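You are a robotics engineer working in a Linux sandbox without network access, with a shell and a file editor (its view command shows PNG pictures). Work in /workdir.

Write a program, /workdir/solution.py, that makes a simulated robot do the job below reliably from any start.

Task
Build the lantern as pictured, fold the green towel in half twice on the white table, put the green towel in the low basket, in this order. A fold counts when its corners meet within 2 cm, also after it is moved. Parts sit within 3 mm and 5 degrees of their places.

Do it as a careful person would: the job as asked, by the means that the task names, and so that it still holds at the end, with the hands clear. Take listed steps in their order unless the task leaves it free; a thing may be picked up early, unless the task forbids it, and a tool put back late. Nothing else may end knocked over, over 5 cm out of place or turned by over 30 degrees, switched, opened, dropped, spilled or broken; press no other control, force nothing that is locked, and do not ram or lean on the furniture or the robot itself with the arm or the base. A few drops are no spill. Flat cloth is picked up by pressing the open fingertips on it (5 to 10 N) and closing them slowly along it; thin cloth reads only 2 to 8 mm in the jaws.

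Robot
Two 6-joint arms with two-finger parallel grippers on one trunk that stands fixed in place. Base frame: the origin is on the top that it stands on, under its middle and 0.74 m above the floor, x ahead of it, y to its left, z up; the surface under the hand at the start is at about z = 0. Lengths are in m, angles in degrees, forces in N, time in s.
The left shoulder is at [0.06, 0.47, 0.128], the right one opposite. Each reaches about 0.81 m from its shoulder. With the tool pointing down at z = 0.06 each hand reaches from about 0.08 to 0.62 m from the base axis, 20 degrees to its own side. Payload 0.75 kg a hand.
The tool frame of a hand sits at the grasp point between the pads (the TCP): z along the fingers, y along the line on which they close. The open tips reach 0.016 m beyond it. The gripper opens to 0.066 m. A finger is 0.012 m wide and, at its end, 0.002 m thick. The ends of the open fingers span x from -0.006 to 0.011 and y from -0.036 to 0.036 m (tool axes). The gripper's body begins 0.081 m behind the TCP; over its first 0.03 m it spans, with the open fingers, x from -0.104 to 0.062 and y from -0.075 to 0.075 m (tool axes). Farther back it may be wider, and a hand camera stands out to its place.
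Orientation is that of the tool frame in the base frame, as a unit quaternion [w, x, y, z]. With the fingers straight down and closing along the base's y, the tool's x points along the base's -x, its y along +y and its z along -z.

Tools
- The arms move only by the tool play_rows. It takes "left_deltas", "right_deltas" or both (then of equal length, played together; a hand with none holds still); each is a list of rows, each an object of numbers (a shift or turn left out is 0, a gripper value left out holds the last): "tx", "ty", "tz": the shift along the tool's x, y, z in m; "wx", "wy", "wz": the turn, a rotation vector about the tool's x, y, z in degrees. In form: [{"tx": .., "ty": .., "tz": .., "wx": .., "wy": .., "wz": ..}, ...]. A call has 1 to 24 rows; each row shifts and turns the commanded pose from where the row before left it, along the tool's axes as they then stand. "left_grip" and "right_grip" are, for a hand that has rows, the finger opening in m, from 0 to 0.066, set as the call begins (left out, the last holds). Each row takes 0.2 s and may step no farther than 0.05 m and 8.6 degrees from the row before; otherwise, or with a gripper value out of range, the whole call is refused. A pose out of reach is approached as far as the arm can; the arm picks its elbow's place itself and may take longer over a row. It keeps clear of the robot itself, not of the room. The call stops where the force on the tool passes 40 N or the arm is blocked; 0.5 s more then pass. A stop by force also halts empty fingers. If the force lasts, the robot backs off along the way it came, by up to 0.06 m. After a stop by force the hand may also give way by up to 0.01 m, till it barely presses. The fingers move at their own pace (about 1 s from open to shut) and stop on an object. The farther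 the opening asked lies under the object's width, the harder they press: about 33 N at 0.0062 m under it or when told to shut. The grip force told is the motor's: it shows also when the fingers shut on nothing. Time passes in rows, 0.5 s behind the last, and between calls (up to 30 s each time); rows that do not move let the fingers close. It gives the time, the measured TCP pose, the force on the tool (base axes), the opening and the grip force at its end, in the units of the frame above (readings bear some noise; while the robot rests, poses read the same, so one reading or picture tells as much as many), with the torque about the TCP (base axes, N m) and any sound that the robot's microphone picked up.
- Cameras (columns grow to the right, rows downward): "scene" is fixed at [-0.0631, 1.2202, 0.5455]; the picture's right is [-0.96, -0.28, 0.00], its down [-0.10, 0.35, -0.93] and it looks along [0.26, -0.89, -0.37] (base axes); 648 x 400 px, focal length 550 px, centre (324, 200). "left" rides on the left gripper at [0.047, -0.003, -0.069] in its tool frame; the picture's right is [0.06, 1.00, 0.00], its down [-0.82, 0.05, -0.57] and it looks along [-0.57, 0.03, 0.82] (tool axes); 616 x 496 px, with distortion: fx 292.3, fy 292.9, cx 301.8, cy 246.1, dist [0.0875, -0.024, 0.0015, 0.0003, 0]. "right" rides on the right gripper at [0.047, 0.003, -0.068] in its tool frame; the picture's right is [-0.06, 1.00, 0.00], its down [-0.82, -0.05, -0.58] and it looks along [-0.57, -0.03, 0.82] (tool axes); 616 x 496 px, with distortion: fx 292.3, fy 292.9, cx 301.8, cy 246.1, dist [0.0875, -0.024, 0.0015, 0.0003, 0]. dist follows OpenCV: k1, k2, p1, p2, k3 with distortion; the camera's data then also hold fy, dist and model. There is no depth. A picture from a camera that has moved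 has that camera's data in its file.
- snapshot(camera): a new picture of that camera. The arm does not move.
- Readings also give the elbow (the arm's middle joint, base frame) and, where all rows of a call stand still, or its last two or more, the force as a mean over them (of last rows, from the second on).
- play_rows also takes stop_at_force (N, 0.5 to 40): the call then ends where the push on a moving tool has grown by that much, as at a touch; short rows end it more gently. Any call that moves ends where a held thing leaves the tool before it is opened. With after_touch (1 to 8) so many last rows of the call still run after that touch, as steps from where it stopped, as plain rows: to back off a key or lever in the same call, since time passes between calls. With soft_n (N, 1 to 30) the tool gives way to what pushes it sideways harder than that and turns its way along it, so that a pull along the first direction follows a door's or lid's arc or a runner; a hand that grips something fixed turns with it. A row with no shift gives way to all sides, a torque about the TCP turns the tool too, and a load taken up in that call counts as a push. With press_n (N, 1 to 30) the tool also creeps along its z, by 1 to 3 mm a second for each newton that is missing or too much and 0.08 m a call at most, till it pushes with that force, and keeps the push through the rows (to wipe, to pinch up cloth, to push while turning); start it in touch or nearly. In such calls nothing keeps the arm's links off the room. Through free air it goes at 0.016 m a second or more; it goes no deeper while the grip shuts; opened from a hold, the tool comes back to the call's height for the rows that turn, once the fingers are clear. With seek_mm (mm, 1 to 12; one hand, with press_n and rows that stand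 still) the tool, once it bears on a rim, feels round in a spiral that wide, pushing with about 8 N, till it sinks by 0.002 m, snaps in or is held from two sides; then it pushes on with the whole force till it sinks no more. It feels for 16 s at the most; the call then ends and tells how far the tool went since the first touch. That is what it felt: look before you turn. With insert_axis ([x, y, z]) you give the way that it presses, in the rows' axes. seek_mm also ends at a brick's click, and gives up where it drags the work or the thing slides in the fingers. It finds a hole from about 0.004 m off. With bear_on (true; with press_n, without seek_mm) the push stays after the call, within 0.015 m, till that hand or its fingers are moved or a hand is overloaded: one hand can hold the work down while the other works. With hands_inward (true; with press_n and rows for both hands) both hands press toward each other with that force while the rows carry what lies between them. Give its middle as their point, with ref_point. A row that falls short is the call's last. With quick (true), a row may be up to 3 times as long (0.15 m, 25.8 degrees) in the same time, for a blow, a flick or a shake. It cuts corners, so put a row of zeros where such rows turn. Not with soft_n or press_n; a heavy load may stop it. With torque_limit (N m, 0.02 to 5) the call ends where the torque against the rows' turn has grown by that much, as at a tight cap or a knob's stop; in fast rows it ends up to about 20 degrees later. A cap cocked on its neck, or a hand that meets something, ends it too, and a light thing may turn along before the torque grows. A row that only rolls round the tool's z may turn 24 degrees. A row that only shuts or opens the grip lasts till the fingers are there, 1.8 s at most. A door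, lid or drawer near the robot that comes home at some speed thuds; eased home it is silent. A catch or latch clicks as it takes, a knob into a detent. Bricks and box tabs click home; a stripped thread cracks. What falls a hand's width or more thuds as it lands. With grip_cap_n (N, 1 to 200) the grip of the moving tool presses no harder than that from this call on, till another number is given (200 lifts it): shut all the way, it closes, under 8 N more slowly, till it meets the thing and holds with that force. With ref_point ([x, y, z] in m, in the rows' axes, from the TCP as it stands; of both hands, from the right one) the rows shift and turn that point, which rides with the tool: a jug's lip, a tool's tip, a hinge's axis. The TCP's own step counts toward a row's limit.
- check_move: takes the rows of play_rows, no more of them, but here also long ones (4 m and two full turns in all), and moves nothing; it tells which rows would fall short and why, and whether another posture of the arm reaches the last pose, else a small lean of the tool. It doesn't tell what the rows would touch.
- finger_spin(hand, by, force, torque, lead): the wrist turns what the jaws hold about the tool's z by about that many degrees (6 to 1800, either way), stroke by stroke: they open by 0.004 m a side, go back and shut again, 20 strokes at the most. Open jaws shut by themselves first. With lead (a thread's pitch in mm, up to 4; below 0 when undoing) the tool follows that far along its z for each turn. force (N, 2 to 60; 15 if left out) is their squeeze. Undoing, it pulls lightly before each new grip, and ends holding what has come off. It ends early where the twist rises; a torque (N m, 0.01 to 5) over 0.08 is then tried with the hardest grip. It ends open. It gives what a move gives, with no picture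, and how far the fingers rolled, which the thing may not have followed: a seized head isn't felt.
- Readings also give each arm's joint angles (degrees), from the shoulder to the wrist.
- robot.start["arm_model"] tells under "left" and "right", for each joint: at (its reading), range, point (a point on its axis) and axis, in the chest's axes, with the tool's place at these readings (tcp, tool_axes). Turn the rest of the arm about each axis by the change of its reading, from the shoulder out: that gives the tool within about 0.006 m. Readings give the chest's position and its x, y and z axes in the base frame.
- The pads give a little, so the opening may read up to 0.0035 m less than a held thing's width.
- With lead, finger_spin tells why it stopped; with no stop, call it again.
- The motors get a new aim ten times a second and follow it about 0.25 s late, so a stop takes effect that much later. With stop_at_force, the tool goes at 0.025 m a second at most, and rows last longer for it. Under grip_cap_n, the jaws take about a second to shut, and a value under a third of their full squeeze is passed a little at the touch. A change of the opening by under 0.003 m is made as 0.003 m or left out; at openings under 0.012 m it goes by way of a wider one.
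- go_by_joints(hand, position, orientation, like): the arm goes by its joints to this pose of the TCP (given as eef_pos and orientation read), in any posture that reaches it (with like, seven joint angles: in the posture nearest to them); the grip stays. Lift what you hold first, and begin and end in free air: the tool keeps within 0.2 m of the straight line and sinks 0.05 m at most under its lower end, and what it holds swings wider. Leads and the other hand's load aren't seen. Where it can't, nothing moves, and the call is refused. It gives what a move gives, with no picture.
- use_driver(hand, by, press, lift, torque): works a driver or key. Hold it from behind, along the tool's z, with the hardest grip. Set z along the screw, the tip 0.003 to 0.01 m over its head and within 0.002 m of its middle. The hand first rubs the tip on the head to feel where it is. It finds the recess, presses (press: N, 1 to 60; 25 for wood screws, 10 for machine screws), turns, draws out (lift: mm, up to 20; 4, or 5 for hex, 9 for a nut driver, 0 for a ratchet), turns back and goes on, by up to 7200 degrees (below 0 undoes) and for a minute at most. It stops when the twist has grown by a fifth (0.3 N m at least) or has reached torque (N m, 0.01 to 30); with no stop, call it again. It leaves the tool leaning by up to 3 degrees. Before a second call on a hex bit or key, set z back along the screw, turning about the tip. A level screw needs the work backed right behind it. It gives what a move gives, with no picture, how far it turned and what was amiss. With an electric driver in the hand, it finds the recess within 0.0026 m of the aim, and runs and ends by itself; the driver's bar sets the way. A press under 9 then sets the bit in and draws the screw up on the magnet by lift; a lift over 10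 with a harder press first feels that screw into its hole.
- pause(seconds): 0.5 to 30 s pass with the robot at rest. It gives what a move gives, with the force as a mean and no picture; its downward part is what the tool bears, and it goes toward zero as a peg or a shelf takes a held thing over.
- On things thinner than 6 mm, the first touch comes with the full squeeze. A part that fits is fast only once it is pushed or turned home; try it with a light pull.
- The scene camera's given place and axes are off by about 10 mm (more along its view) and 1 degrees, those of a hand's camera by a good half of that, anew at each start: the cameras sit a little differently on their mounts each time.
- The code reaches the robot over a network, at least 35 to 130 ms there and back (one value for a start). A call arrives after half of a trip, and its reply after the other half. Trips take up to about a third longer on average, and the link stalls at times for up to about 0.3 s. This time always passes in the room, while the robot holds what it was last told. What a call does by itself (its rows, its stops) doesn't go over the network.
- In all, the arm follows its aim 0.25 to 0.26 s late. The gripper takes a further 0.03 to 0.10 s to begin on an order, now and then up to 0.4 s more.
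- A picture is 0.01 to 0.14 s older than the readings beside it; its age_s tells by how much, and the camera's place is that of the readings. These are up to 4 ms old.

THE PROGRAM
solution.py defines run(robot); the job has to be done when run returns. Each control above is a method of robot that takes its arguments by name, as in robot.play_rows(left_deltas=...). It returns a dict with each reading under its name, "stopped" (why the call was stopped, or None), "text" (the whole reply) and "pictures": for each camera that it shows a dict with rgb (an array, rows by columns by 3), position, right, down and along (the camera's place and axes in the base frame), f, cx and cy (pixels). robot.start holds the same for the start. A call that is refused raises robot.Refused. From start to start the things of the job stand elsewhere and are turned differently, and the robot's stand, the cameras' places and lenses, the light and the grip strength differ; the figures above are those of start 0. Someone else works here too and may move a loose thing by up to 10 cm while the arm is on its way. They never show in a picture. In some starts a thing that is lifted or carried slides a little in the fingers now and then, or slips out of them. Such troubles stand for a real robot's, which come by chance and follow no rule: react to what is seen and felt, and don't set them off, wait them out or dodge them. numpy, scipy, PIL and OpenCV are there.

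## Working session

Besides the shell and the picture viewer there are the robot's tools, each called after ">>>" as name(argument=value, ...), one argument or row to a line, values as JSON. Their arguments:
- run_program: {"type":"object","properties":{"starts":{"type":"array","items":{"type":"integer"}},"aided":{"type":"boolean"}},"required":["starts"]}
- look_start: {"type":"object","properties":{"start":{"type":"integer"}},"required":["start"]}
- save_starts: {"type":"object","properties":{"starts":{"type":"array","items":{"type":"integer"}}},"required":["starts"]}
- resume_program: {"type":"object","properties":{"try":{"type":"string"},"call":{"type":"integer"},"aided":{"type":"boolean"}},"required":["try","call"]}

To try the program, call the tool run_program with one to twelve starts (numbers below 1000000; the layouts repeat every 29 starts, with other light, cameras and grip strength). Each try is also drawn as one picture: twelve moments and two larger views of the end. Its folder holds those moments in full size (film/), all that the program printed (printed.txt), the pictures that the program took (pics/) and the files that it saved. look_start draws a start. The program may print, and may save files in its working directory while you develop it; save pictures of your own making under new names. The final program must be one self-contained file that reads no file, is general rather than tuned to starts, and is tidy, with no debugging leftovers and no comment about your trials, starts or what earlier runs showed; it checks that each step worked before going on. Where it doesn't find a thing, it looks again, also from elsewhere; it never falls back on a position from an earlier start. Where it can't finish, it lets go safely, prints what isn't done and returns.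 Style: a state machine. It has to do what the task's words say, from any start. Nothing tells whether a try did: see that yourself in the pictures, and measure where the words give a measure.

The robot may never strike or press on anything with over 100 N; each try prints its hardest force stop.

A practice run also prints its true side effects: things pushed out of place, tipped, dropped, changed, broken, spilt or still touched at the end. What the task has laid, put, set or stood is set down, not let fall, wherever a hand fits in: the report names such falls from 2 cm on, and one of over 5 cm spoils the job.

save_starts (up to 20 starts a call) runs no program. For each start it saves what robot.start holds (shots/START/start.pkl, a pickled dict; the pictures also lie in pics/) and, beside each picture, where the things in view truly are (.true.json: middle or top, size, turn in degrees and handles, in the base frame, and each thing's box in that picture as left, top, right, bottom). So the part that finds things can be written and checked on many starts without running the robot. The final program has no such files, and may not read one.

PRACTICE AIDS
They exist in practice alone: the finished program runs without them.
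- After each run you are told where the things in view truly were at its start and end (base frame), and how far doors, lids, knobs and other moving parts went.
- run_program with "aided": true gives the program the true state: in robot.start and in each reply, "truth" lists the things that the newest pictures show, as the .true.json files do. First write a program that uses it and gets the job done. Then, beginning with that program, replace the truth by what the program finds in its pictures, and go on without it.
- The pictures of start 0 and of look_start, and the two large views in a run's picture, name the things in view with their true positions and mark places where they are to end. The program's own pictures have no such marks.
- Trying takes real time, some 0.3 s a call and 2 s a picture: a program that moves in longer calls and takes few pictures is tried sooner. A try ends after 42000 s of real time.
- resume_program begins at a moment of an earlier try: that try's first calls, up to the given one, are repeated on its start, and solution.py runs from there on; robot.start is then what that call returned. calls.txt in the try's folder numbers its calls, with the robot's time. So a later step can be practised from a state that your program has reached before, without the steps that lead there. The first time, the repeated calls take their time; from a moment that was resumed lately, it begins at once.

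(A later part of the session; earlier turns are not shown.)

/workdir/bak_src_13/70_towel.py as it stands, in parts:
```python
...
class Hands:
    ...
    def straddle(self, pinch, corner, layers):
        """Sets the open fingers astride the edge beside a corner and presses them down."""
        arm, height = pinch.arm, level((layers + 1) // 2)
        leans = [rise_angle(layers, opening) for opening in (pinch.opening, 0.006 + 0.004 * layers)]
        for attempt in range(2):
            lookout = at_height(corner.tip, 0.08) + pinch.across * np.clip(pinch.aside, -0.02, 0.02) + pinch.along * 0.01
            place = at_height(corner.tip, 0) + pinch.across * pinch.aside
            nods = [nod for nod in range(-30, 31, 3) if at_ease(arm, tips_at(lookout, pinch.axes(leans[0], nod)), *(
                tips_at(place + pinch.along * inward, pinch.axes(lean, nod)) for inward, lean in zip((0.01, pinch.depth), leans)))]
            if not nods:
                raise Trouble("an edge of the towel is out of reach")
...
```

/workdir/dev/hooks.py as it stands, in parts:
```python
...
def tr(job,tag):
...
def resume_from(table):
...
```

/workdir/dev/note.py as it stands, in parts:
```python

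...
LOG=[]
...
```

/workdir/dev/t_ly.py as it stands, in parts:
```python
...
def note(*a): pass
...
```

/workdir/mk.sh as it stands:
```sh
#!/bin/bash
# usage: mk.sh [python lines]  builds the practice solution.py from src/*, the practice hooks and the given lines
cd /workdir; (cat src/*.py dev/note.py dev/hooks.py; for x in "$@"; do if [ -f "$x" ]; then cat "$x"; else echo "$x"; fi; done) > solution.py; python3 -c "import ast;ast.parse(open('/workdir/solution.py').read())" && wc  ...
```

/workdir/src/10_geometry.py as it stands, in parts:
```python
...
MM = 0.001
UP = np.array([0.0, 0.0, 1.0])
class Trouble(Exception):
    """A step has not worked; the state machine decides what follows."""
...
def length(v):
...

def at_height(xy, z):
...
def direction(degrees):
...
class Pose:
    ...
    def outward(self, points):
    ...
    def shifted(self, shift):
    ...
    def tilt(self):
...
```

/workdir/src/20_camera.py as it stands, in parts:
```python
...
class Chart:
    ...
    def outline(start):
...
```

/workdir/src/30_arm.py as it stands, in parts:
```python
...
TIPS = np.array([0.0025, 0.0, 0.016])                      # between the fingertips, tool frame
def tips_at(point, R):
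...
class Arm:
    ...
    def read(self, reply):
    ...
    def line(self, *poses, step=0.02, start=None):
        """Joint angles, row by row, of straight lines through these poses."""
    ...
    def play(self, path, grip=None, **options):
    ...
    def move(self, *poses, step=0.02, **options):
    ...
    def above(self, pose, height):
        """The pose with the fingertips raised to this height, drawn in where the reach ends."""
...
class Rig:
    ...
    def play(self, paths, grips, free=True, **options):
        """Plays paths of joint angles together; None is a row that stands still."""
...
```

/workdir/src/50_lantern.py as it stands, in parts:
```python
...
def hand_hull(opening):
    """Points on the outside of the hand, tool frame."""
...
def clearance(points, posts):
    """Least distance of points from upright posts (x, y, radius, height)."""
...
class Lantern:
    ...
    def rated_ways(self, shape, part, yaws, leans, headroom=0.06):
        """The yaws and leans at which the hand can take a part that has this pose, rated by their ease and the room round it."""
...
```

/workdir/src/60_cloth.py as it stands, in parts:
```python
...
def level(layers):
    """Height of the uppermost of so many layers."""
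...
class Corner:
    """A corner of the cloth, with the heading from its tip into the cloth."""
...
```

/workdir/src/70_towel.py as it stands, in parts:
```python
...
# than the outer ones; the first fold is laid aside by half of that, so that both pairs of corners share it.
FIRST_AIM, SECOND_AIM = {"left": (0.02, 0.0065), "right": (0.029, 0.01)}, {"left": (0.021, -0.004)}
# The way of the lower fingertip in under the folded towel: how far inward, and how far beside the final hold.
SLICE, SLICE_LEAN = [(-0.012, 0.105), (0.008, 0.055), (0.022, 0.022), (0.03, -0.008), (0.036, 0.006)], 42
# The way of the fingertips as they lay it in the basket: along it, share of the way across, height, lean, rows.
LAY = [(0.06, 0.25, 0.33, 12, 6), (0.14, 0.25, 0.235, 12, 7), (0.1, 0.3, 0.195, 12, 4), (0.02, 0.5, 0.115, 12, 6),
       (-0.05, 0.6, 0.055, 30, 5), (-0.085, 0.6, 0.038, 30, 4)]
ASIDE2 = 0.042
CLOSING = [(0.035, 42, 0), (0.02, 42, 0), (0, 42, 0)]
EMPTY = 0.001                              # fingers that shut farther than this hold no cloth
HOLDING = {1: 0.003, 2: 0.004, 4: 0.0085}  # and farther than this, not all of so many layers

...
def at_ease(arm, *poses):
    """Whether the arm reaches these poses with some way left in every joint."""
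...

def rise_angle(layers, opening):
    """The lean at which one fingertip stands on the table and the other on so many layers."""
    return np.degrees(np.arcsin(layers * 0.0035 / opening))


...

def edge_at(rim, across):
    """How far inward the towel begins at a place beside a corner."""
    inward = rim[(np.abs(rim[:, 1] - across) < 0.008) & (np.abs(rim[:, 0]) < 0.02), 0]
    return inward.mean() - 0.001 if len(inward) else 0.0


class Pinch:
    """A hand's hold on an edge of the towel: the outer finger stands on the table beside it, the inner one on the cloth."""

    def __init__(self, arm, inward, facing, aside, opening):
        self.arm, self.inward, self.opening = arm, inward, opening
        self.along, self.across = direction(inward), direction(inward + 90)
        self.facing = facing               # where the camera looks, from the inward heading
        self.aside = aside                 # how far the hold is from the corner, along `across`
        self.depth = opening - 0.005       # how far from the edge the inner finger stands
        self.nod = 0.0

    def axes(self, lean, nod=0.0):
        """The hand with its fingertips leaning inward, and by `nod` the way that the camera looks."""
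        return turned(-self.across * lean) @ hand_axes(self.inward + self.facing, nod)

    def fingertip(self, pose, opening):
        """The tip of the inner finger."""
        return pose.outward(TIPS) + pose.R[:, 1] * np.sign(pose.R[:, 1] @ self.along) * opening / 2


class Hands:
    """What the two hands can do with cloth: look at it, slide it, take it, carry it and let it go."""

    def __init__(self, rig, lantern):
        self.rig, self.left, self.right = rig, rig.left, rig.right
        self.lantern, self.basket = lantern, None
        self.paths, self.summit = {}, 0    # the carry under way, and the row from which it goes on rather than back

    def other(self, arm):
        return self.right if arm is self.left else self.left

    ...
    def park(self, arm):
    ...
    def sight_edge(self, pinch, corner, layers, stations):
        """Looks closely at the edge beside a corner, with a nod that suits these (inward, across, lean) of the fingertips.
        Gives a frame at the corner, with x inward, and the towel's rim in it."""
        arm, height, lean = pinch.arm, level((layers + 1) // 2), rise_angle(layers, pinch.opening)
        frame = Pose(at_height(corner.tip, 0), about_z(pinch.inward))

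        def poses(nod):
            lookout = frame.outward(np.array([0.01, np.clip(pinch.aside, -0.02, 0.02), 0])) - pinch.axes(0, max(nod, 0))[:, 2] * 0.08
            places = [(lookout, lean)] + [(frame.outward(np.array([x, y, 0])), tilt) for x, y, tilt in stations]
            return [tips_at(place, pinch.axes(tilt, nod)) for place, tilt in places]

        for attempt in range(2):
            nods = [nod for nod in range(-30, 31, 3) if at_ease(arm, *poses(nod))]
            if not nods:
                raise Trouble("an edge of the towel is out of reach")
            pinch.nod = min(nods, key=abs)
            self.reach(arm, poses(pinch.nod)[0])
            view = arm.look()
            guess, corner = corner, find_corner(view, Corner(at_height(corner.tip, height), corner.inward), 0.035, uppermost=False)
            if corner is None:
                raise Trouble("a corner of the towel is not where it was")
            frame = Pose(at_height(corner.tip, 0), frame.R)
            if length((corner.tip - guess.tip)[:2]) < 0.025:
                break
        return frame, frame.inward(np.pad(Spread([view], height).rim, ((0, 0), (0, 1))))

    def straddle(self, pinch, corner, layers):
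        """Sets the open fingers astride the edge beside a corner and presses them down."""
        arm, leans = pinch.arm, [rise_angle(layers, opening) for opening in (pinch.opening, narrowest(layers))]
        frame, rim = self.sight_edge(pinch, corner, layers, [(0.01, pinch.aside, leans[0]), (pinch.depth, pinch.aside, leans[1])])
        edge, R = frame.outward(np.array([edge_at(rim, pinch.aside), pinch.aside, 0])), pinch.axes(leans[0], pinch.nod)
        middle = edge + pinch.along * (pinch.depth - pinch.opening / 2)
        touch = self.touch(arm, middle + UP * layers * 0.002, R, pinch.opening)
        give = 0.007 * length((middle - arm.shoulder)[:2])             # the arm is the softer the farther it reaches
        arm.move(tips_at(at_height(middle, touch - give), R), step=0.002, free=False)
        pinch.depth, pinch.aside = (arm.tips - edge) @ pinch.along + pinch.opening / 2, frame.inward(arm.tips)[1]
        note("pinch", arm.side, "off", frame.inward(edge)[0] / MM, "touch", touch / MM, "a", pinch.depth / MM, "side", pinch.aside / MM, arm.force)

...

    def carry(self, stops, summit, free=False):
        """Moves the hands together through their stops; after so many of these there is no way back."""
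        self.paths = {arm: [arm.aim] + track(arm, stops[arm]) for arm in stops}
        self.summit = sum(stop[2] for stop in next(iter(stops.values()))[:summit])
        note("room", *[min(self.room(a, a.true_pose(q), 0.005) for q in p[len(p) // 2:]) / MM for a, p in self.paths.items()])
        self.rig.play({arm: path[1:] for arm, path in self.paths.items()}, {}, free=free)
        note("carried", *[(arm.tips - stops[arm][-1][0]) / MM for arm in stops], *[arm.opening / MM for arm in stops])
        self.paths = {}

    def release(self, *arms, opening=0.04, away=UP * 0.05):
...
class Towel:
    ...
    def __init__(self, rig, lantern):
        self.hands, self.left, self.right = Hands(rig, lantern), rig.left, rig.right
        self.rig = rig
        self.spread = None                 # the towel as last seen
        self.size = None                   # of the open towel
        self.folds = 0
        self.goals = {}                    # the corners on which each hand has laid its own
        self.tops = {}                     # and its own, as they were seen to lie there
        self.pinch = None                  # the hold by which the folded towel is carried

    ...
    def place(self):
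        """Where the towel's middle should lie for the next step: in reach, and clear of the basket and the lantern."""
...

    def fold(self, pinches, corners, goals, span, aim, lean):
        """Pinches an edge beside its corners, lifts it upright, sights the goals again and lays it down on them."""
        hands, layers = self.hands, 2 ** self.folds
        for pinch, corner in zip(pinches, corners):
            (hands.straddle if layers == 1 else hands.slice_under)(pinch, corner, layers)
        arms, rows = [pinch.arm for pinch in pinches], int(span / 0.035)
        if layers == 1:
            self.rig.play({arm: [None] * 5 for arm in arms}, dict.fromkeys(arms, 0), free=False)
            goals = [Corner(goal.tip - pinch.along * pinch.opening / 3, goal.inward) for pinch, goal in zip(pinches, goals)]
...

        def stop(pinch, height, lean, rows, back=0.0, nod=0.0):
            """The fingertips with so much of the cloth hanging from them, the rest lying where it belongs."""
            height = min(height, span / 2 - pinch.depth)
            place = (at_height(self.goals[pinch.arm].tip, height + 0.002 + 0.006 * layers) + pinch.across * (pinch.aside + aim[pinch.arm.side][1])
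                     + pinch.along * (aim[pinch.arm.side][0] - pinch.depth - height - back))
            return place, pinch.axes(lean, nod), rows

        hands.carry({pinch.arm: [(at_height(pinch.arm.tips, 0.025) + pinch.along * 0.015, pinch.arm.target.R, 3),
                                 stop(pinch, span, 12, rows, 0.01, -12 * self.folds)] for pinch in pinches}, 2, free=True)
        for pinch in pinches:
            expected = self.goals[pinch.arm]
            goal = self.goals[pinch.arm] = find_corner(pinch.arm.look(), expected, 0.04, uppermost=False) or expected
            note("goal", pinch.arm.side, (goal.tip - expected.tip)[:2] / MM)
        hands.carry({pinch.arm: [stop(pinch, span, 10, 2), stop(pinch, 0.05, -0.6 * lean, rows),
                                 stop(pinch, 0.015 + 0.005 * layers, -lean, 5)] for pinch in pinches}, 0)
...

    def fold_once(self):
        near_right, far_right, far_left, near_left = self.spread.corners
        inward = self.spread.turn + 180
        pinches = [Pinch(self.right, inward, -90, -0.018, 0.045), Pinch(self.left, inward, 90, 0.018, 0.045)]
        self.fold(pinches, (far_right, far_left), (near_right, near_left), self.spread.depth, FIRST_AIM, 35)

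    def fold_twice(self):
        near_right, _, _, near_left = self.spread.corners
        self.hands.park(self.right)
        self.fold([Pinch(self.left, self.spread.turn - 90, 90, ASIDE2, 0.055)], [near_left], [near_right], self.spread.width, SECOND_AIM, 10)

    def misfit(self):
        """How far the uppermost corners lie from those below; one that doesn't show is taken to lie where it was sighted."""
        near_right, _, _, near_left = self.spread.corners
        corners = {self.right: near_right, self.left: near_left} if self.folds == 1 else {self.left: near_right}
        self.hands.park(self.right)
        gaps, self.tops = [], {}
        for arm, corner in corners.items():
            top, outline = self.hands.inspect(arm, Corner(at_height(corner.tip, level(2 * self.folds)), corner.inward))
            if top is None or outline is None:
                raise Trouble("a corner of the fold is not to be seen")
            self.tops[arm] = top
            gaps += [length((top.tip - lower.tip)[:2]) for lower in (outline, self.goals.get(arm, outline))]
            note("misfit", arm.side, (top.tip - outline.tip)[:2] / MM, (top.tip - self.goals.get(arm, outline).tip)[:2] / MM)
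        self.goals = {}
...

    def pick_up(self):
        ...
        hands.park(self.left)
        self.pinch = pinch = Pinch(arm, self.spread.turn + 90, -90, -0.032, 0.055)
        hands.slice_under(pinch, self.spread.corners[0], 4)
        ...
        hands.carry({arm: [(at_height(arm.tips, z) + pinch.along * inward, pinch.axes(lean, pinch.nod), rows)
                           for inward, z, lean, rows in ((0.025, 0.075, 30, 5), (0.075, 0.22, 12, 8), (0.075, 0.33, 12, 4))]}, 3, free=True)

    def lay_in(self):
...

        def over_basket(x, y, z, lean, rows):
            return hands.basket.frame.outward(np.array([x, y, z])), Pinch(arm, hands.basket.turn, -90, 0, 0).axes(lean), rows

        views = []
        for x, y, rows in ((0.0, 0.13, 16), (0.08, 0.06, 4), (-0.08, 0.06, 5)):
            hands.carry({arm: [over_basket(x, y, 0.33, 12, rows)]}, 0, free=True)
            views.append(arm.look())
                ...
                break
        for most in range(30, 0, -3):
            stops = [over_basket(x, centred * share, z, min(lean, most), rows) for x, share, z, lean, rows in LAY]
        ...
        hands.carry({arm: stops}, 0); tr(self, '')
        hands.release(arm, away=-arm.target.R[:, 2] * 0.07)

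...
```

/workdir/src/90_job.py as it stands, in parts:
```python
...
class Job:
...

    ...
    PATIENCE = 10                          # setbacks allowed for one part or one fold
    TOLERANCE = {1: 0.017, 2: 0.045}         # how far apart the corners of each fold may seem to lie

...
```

```bash
cd /workdir && python3 - <<'E'
p='src/70_towel.py'; s=open(p).read()
def cut(a,b,new):
    global s
    i=s.index(a); j=s.index(b,i); s=s[:i]+new+s[j:]
cut("FIRST_AIM, SECOND_AIM =","# The way of the fingertips as they lay",'''FIRST_AIM, SECOND_AIM = {"left": (0.02, 0.0105), "right": (0.029, 0.0155)}, {"left": (0.011, -0.002)}
# The way of the lower fingertip in under the folded towel: the share of the depth, and how far beside the hold.
SLICE, SLICE_LEAN = [(-0.33, 0.105), (0.22, 0.055), (0.61, 0.022), (0.83, -0.008), (1.0, 0.006)], 42
# How the fingers then shut: opening, lean, lift. They turn upright while the layers can still slide between them.
CLOSING = [(0.035, 42, 0.0), (0.022, 42, 0.0), (0.022, 15, 0.02), (0.0, 15, 0.02)]
''')
cut("ASIDE2 =","EMPTY =","")
s=s.replace("HOLDING = {1: 0.003, 2: 0.004, 4: 0.0085}  #","HOLDING = {1: 0.002, 2: 0.0035, 4: 0.008}  #")
cut("def rise_angle","def edge_at","")
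cut("class Pinch:","    def axes",'''class Pinch:
    """A hand's hold on an edge of the towel: the outer finger comes from beside it, the inner one from above."""

    def __init__(self, arm, inward, facing, aside=0.0, depth=0.04, opening=0.055):
        self.arm, self.inward, self.opening = arm, inward, opening
        self.along, self.across = direction(inward), direction(inward + 90)
        self.facing = facing               # where the camera looks, from the inward heading
        self.aside = aside                 # how far the hold is from the corner, along `across`
        self.depth = depth                 # and how far from the edge
        self.nod = 0.0

''')
cut("    def fingertip(self","\n\nclass Hands",'''    def outer_tip_at(self, place, opening, lean):
        """The hand with the tip of its outer finger at this place."""
        R = self.axes(lean, self.nod)
        return tips_at(place + R[:, 1] * np.sign(R[:, 1] @ self.along) * opening / 2, R)
''')
s=s.replace("arm, height, lean = pinch.arm, level((layers + 1) // 2), rise_angle(layers, pinch.opening)","arm, height = pinch.arm, level((layers + 1) // 2)")
s=s.replace("places = [(lookout, lean)] +","places = [(lookout, 4 * layers)] +")
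cut("    def straddle","    def carry",'''    def straddle(self, pinch, corner):
        """Sets the open fingers astride the edge of the open towel, beside a corner, and presses them down."""
        arm, lean = pinch.arm, 4.5         # the inner fingertip stands higher by the cloth's thickness
        frame, rim = self.sight_edge(pinch, corner, 1, [(0.01, pinch.aside, lean)])
        edge, R = frame.outward(np.array([edge_at(rim, pinch.aside), pinch.aside, 0])), pinch.axes(lean, pinch.nod)
        middle = edge + pinch.along * (pinch.depth - pinch.opening / 2)
        touch = self.touch(arm, middle + UP * 0.002, R, pinch.opening)
        give = 0.007 * length((middle - arm.shoulder)[:2])             # the arm is the softer the farther it reaches
        arm.move(tips_at(at_height(middle, touch - give), R), step=0.002, free=False)
        pinch.depth, pinch.aside = (arm.tips - edge) @ pinch.along + pinch.opening / 2, frame.inward(arm.tips)[1]
        note("pinch", arm.side, "nod", pinch.nod, "off", frame.inward(edge)[0] / MM, "touch", touch / MM, "a", pinch.depth / MM, "side", pinch.aside / MM, arm.force)

    def slice_under(self, pinch, corner, layers):
        """Draws the outer fingertip along the edge of the folded towel and in under it; then the inner one comes down."""
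        arm, way = pinch.arm, [(share * pinch.depth, pinch.aside + np.sign(pinch.aside) * beside) for share, beside in SLICE]
        stations = [(x + 0.02, y, SLICE_LEAN) for x, y in way] + [(*way[-1], CLOSING[-1][1])]
        frame, rim = self.sight_edge(pinch, corner, layers, stations)
        places = [frame.outward(np.array([x + edge_at(rim, y), y, 0])) for x, y in way]
        start = pinch.outer_tip_at(places[0], pinch.opening, SLICE_LEAN)
        if self.basket.clearance(start.outward(hand_hull(pinch.opening))) < 0.005:
            raise Trouble("the basket is in the hand's way")
        arm.play(arm.line(start.shifted(UP * 0.025)), pinch.opening)
        table = UP * (self.touch(arm, start.outward(TIPS), start.R) - start.outward(TIPS)[2] - 0.001)
        note("pinch", arm.side, "depth", pinch.depth / MM, "edge", np.array([edge_at(rim, y) for x, y in way]) / MM, "nod", pinch.nod, "touch", table[2] / MM + 1)
        arm.move(*(pinch.outer_tip_at(place + table, pinch.opening, SLICE_LEAN) for place in places), step=0.005, free=False)
        for opening, lean, lift in CLOSING:
            pose = pinch.outer_tip_at(places[-1] + table + (UP + pinch.along * 0.3) * lift, opening or 0.003 * layers, lean)
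            for attempt in range(3):
                try:
                    arm.play(arm.line(pose, step=0.005) + [None] * (1 if opening else 3), opening, free=False)
                    break
                except Slip:               # loose cloth between the fingers comes and goes
                    continue
        pinch.aside = frame.inward(arm.tips)[1]
        note("hold", pinch.aside / MM)

''')
cut("    def fold(self","        def stop(",'''    def fold(self, pinches, goals, span, aim, lean):
        """Lifts the pinched edge upright, sights the goals of its corners again and lays it down on them."""
        hands, layers = self.hands, 2 ** self.folds
        arms, rows = [pinch.arm for pinch in pinches], int(span / 0.035)
        note("shut", *[arm.opening / MM for arm in arms]); tr(self, '')
        if any(arm.opening < HOLDING[layers] for arm in arms):
            raise Trouble("the fingers have missed the towel")
        self.goals = dict(zip(arms, goals))

''')
s=s.replace("(at_height(pinch.arm.tips, 0.025) + pinch.along * 0.015,","(pinch.arm.tips + UP * 0.024 + pinch.along * 0.015,")
cut("    def fold_once","    def misfit",'''    def fold_once(self):
        near_right, far_right, far_left, near_left = self.spread.corners
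        inward, arms = self.spread.turn + 180, (self.right, self.left)
        pinches = [Pinch(self.right, inward, -90, -0.018, opening=0.045), Pinch(self.left, inward, 90, 0.018, opening=0.045)]
        for pinch, corner in zip(pinches, (far_right, far_left)):
            self.hands.straddle(pinch, corner)
        self.rig.play({arm: [None] * 5 for arm in arms}, dict.fromkeys(arms, 0), free=False)
        for pinch in pinches:              # any other hold than on a plain pleat leaves less of the edge beyond the jaws
            pinch.depth -= np.interp(pinch.arm.opening, (0.003, 0.004, 0.008), (0.005, 0.0, 0.004))
        goals = [Corner(goal.tip - direction(inward) * 0.015, goal.inward) for goal in (near_right, near_left)]
        self.fold(pinches, goals, self.spread.depth, FIRST_AIM, 35)

    def fold_twice(self):
        near_right, _, _, near_left = self.spread.corners
        pinch = Pinch(self.left, self.spread.turn - 90, 90, 0.042, 0.036)
        self.hands.park(self.right)
        self.hands.slice_under(pinch, near_left, 2)
        self.fold([pinch], [near_right], self.spread.width, SECOND_AIM, 10)

''')
s=s.replace('''            note("misfit", arm.side,''','''            self.overhang = (self.goals.get(arm, outline).tip - outline.tip) @ direction(self.spread.turn + 90)
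            note("misfit", arm.side,''')
s=s.replace("        self.pinch = None  ","        self.overhang = 0.0                # how far other layers stand out beyond the lowest\n        self.pinch = None  ")
s=s.replace("Pinch(arm, self.spread.turn + 90, -90, -0.032, 0.055)","Pinch(arm, self.spread.turn + 90, -90, -0.032, np.clip(0.026 + self.overhang, 0.036, 0.048))")
s=s.replace("((0.025, 0.075, 30, 5), (0.075, 0.22, 12, 8), (0.075, 0.33, 12, 4))","((0.02, 0.075, 15, 4), (0.07, 0.22, 12, 8), (0.07, 0.33, 12, 4))")
s=s.replace("Pinch(arm, hands.basket.turn, -90, 0, 0)","Pinch(arm, hands.basket.turn, -90)")
open(p,'w').write(s)
E
sed -i 's/TOLERANCE = {1: 0.017, 2: 0.045}        /TOLERANCE = {1: 0.021, 2: 0.045}/' src/90_job.py
grep -n "shut_on\|scoop\|rise_angle\|narrowest\|fingertip(" src/*.py; grep -n "way_to_lying" -A32 src/50_lantern.py | sed -n 1,90p
```

```text
161:    def way_to_lying(self, shape, part):
162-        """The end of a lying part that is to be its foot, and the yaw and lean that let the hand stand it up."""
163-        ways = []
164-        for end in (part, Pose(part.outward(UP * shape.height), tipped(-part.R[:, 2]))):
165-            for side, lean in np.ndindex(2, 4):
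166-                yaw, lean = heading(end.R[:, 2]) + 180 * side, (40 + 5 * lean) * (1 - 2 * side)
167-                if self.rated_ways(shape, Pose(self.stood_at), self.arm.bearing(self.stood_at) + np.arange(-120, 121, 20), [lean]):
168-                    ways += [(*way, end) for way in self.rated_ways(shape, end, [yaw], [lean])]
169-        if not ways:
170-            raise Trouble(f"the {shape.name} lies out of reach")
171-        return max(ways, key=lambda way: way[0])[1:]
172-
173-    def find_foot(self, view, slack, in_hand=None):
174-        """Sights the foot under the parts that sit on it; a large slack searches the table round about."""
175-        def others(foot):
176-            things = {**self.standing(), **self.stack(foot), **(in_hand or {})}
177-            return {shape: pose for shape, pose in things.items() if shape is not FOOT}
178-
179-        place = self.places[FOOT]
180-        if slack > 0.02:
181-            place = search_table(view, FOOT, Pose(place), others(place), slack).p
182-        found = sight(view, FOOT, Pose(place), others(place), min(slack, 0.012), least=0.75)
183-        if found and found.extent > 0.2 and abs(found.pose.p[2]) < 0.006:
184-            self.places[FOOT], self.foot_lost = found.pose.p, False
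185-            note("foot", found.pose.p / MM, found)
186-            return True
187-        return False
188-
189-    def find_loose(self, view, shape):
190-        """Searches the table round the part's last place, away from the other parts."""
191-        others = self.standing(but=shape)
192-        found = sight(view, shape, search_table(view, shape, Pose(self.places[shape]), {}, 0.12), others, 0.006, least=0.55)
193-        if not found or found.extent < 0.5 or abs(found.pose.p[2]) > 0.006 or not colour_fits(found):
--
259:            yaw, self.lean, part = self.way_to_lying(shape, part)
260-            over = UP * (shape.radius + 0.015)
261-        else:
262-            yaw, self.lean = self.best_way(shape, part, range(-20, 36, 5))
263-            over = part.R[:, 2] * (shape.height - GRIP[shape][1] + 0.004)
264-        back = -direction(yaw) * (0.005 if shape is BAND else 0.0)       # the band is nudged into the jaws
265-        lookout = self.gripping(shape, part.shifted(over), yaw, self.lean) * Pose([0.012, 0, -0.045])
266-        arm.travel(lookout, CLEAR_HEIGHT, self.opening_for(shape))
267-        for slack in (0.012, 0.003):
268-            found = sight(arm.look(), shape, part, self.standing(but=shape), slack, lean=4 if askew else 0.3, least=0.55)
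269-            if not found:
270-                self.look_for(shape)
271-                raise Trouble(f"the {shape.name} has been moved")
272-            ray = found.pose.p - found.view.camera.p
273-            place = found.pose.p + ray * (np.clip(found.pose.p[2], level - 0.002, level + 0.004) - found.pose.p[2]) / ray[2]
274-            part = Pose(place, tipped(found.pose.R[:, 2] * [1, 1, not is_lying(part)]) if askew else part.R)
275-            hover = self.gripping(shape, part.shifted(over + back), yaw, self.lean)
276-            note("pick", shape.name, yaw, self.lean, place / MM, found)
277-            for attempt in range(6):
278-                miss = (hover.outward(TIPS) - arm.tips) @ about_z(yaw)
279-                if length(miss) < 0.002 and abs(miss[1]) < max(0.0005, (self.opening_for(shape) - GRIP[shape][2]) / 5):
280-                    break
281-                arm.play(arm.ease_down(hover, 0.005))
282-                if slack > 0.01:
283-                    break
284-        self.places[shape], self.tilt = place, part.R
285-        self.stood_at = self.stood_at if level else place
286-        grip = self.gripping(shape, part, yaw, self.lean)
287-        arm.move(grip.shifted(back), grip.shifted(-1.4 * back), step=0.003, free=False)
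288-        for attempt in range(3):
289-            high = arm.tips[2] - grip.outward(TIPS)[2]
290-            if abs(high) < 0.001:
291-                break
```

```bash
cd /workdir && python3 - <<'E'
p='src/50_lantern.py'; s=open(p).read()
s=s.replace('''                    ways += [(*way, end) for way in self.rated_ways(shape, end, [yaw], [lean])]
''','''                    remote = length(end.p - self.stood_at) / 0.008         # a thing topples away from where it stood
                    ways += [(merit - remote, *way, end) for merit, *way in self.rated_ways(shape, end, [yaw], [lean])]
''')
open(p,'w').write(s)
E
grep -n "stood_at" src/*.py; cat > dev/p_s2.py <<'E'
resume_from({209:('106_start209',320),213:('106_start213',315)})
E
./mk.sh dev/p_s2.py "BAIL=2" "MEND=False"
```

```text
src/50_lantern.py:56:        self.stood_at = None               # where that part last stood upright on the table
src/50_lantern.py:167:                if self.rated_ways(shape, Pose(self.stood_at), self.arm.bearing(self.stood_at) + np.arange(-120, 121, 20), [lean]):
src/50_lantern.py:168:                    remote = length(end.p - self.stood_at) / 0.008         # a thing topples away from where it stood
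src/50_lantern.py:286:        self.stood_at = self.stood_at if level else place
src/90_job.py:63:        self.lantern.set_down(self.parts[0], self.lantern.stood_at)
2226 solution.py
```

>>> resume_program(
  try="106_start213",
  call=315,
  aided=true,
)

```text
start 213: the program ran to its end; ended at 768 s after 130 calls; force stops 0; side effects: none; picture: runs/114_start213/film.png
truly, at the start (base frame, m): lantern foot middle [0.25, 0.448, 0.015], turned -96.0 degrees; lantern cup middle [0.178, 0.316, 0.007], turned -46.0 degrees; lantern tealight middle [0.347, 0.595, 0.009], turned -167.0 degrees; lantern glass middle [0.366, 0.498, 0.035], turned 93.0 degrees; lantern band middle [0.582, 0.506, 0.008], turned 28.0 degrees; lantern crown middle [0.403, 0.371, 0.013], turned 5.0 degrees; green towel middle [0.371, 0.088, 0.004], its own corners [[0.238, -0.146, 0.003], [0.378, -0.021, 0.008], [0.489, 0.33, 0.003], [0.402, 0.147, 0.008]], 81% lying open; white table top [0.35, 0.1, 0.0], turned -90.0 degrees; low basket top [0.367, -0.256, 0.004], turned -89.0 degrees; low basket middle [0.367, -0.256, 0.034], turned -89.0 degrees; leaflet middle [0.631, 0.076, 0.133], turned -93.0 degrees; laundry powder box middle [0.7, 0.45, 0.118], turned -90.0 degrees
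truly, at the end (base frame, m): lantern glass middle [0.222, 0.634, 0.059], turned 130.0 degrees; lantern band middle [0.223, 0.634, 0.032], turned -138.0 degrees; lantern crown middle [0.222, 0.635, 0.1], turned 64.0 degrees; green towel middle [0.347, -0.243, 0.016], its own corners [[0.23, -0.183, 0.007], [0.221, -0.192, 0.011], [0.23, -0.19, 0.019], [0.246, -0.177, 0.023]], 27% lying open; white table top [0.35, 0.1, 0.0], turned -90.0 degrees; low basket top [0.367, -0.256, 0.004], turned -89.0 degrees; parts bin middle [0.395, -0.46, 0.063], turned -90.0 degrees; low basket middle [0.367, -0.256, 0.034], turned -89.0 degrees; parts bin middle [0.65, -0.46, 0.063], turned -90.0 degrees; lid middle [0.7, -0.25, 0.249], turned -90.0 degrees; laundry powder box middle [0.7, 0.45, 0.118], turned -90.0 degrees
Done.
```

```bash
cd /workdir && python3 dev/st.py 114; grep -v "^#\|^corner\|^room\|^spread" runs/114*/notes.txt | cut -d'|' -f1 | cut -c1-130
```

```text
start213 
   fold_once@315 F2 F11 w2.9/3.8 g-20,3 g2,-1 | 1-0 7,-10 2-3 2,-9 top 20  seen 8,0 11,-10  seen 3,-7 8,-8 slid(20)
   fold_twice@380 F1 w4.5 g-6,1 | 8,-10 6,-9 -5,7 MAX 21 top 42  seen -4,17 -5,16
   pick_up_towel@408 F2 w9.0 | 5,-9 1,-6 -10,9 MAX 23 top 368
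   lay_in_basket@426  | -9,-9 0,-7 16,6 MAX 29 top 45 END end
== fold_once call 315 real 0
pinch right nod 21 off 0.5 touch 9.4 a 40.3 side -19.4 [0.9 0.1 2.4]
pinch left nod 0 off 0.3 touch 1.7 a 39.4 side 17.9 [-3.5  0.1 11.1]
shut 2.9 3.8
TRUTH 194,-10,3 459,-7,22 458,440,6 199,451,8 
carried [-1.9  2.7  7.8] [ 0.1 -1.1 -2.4] 2.6 3.8
goal right [-20.   3.]
goal left [ 2. -1.]
carried [8.1 0.4 4.6] [13.8  0.5 13.2] 2.6 3.8
TRUTH 182,-7,3 189,-17,5 202,437,12 200,446,4 
== look_at_towel call 340 real 85
== check_fold call 350 real 97
misfit right [8. 0.] [ 11.  -10.1]
misfit left [ 3. -7.] [ 8.  -8.1]
== slide_towel call 354 real 103
slid left 0 [307.1 316.3   0. ] [ 4.5 19.4  0. ] 1.4 [-0.2 -4.1  5.8] [ 3.8 -4.4  5.1]
TRUTH 183,8,3 191,-2,5 204,451,11 203,460,4 
== look_at_towel call 369 real 138
== fold_twice call 380 real 150
pinch left depth 36.0 edge [-5.2 -4.9 -1.4 -0.5  0.6] nod 0 touch 1.2
hold 48.2
shut 4.5
TRUTH 183,8,3 191,-2,5 198,411,53 194,433,44 
carried [-0.7  1.1 -1.8] 4.5
goal left [-6.  1.]
carried [ 3.1  2.4 -2.4] 4.5
TRUTH 183,5,3 191,-5,6 189,-4,13 178,12,19 
== look_at_towel call 402 real 223
== check_fold call 406 real 228
misfit left [-4. 17.] [-5. 16.]
== pick_up_towel call 408 real 232
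pinch right depth 36.0 edge [ 8.4  2.8 -1.7 -2.5 -2.4] nod -3 touch 2.5
hold -39.6
shut 9.0
TRUTH 184,16,36 190,21,59 188,27,63 177,40,59 
carried [ 1.1  0.2 -0.4] 9.0
TRUTH 188,87,333 193,78,350 189,81,355 178,96,355 
== lay_in_basket call 426 real 297
carried [-0.1  0.9 -1.1] 9.0
basket [ 368. -248.    0.] 1.0 [ 0.  60.8 72.3 83.9]
carried [-0.4 -2.1 -0.9] 9.0
basket [ 368. -254.    0.] -0.5 [-0.  54.7 59.3 80.4]
carried [-2.8  1.8 -0.2] 9.0
basket [ 371. -236.    0.] 5.5 [32.2 35.4 42.3 45.4]
lean 21
carried [1.2 0.7 0.7] 9.0
TRUTH 249,-187,43 253,-190,69 259,-188,73 271,-178,71 
TRUTH 230,-183,7 221,-192,11 230,-190,19 246,-177,23 
== check_basket call 438 real 394
inside 339.6 [-40.7 -12.2]
== finish call 443 real 400
== end None call 445 real 402
```

```bash
cd /workdir && python3 - <<'E'
p='src/70_towel.py'; s=open(p).read()
def cut(a,b,new):
    global s
    i=s.index(a); j=s.index(b,i); s=s[:i]+new+s[j:]
s=s.replace('{"left": (0.011, -0.002)}','{"left": (0.018, -0.002)}')
cut("LAY = [","EMPTY =",'''LAY = [(0.05, 0.25, 0.32, 39, 6), (0.13, 0.25, 0.23, 39, 7), (0.09, 0.3, 0.19, 39, 4), (0.015, 0.5, 0.115, 36, 6),
       (-0.05, 0.6, 0.055, 30, 5), (-0.085, 0.6, 0.038, 30, 4)]
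''')
cut("        def over_basket","        views = []\n        for x, y, rows",'''        def over_basket(x, y, z, lean, rows):
            point, axes = hands.basket.frame.outward(np.array([x, y, z])), Pinch(arm, hands.basket.turn, -90).axes
            lean = next((less for less in range(lean, 0, -3) if at_ease(arm, tips_at(point, axes(less)))), 12)
            return point, axes(lean), rows

''')
cut("        for most in range(30, 0, -3)","        hands.release(arm, away=-arm",'''        stops = [over_basket(x, centred * share, z, lean, rows) for x, share, z, lean, rows in LAY]
        note("lean", *[180 - Pose(R=R).tilt() for _, R, _ in stops])
        hands.carry({arm: stops}, 0); tr(self, '')
''')
open(p,'w').write(s)
E
./mk.sh "BAIL=8" "MEND=True" "if START%2==0: LAY=[(x,s,z,min(l,27 if z>0.1 else 30),r) for x,s,z,l,r in LAY]"
```

```text
2225 solution.py
```

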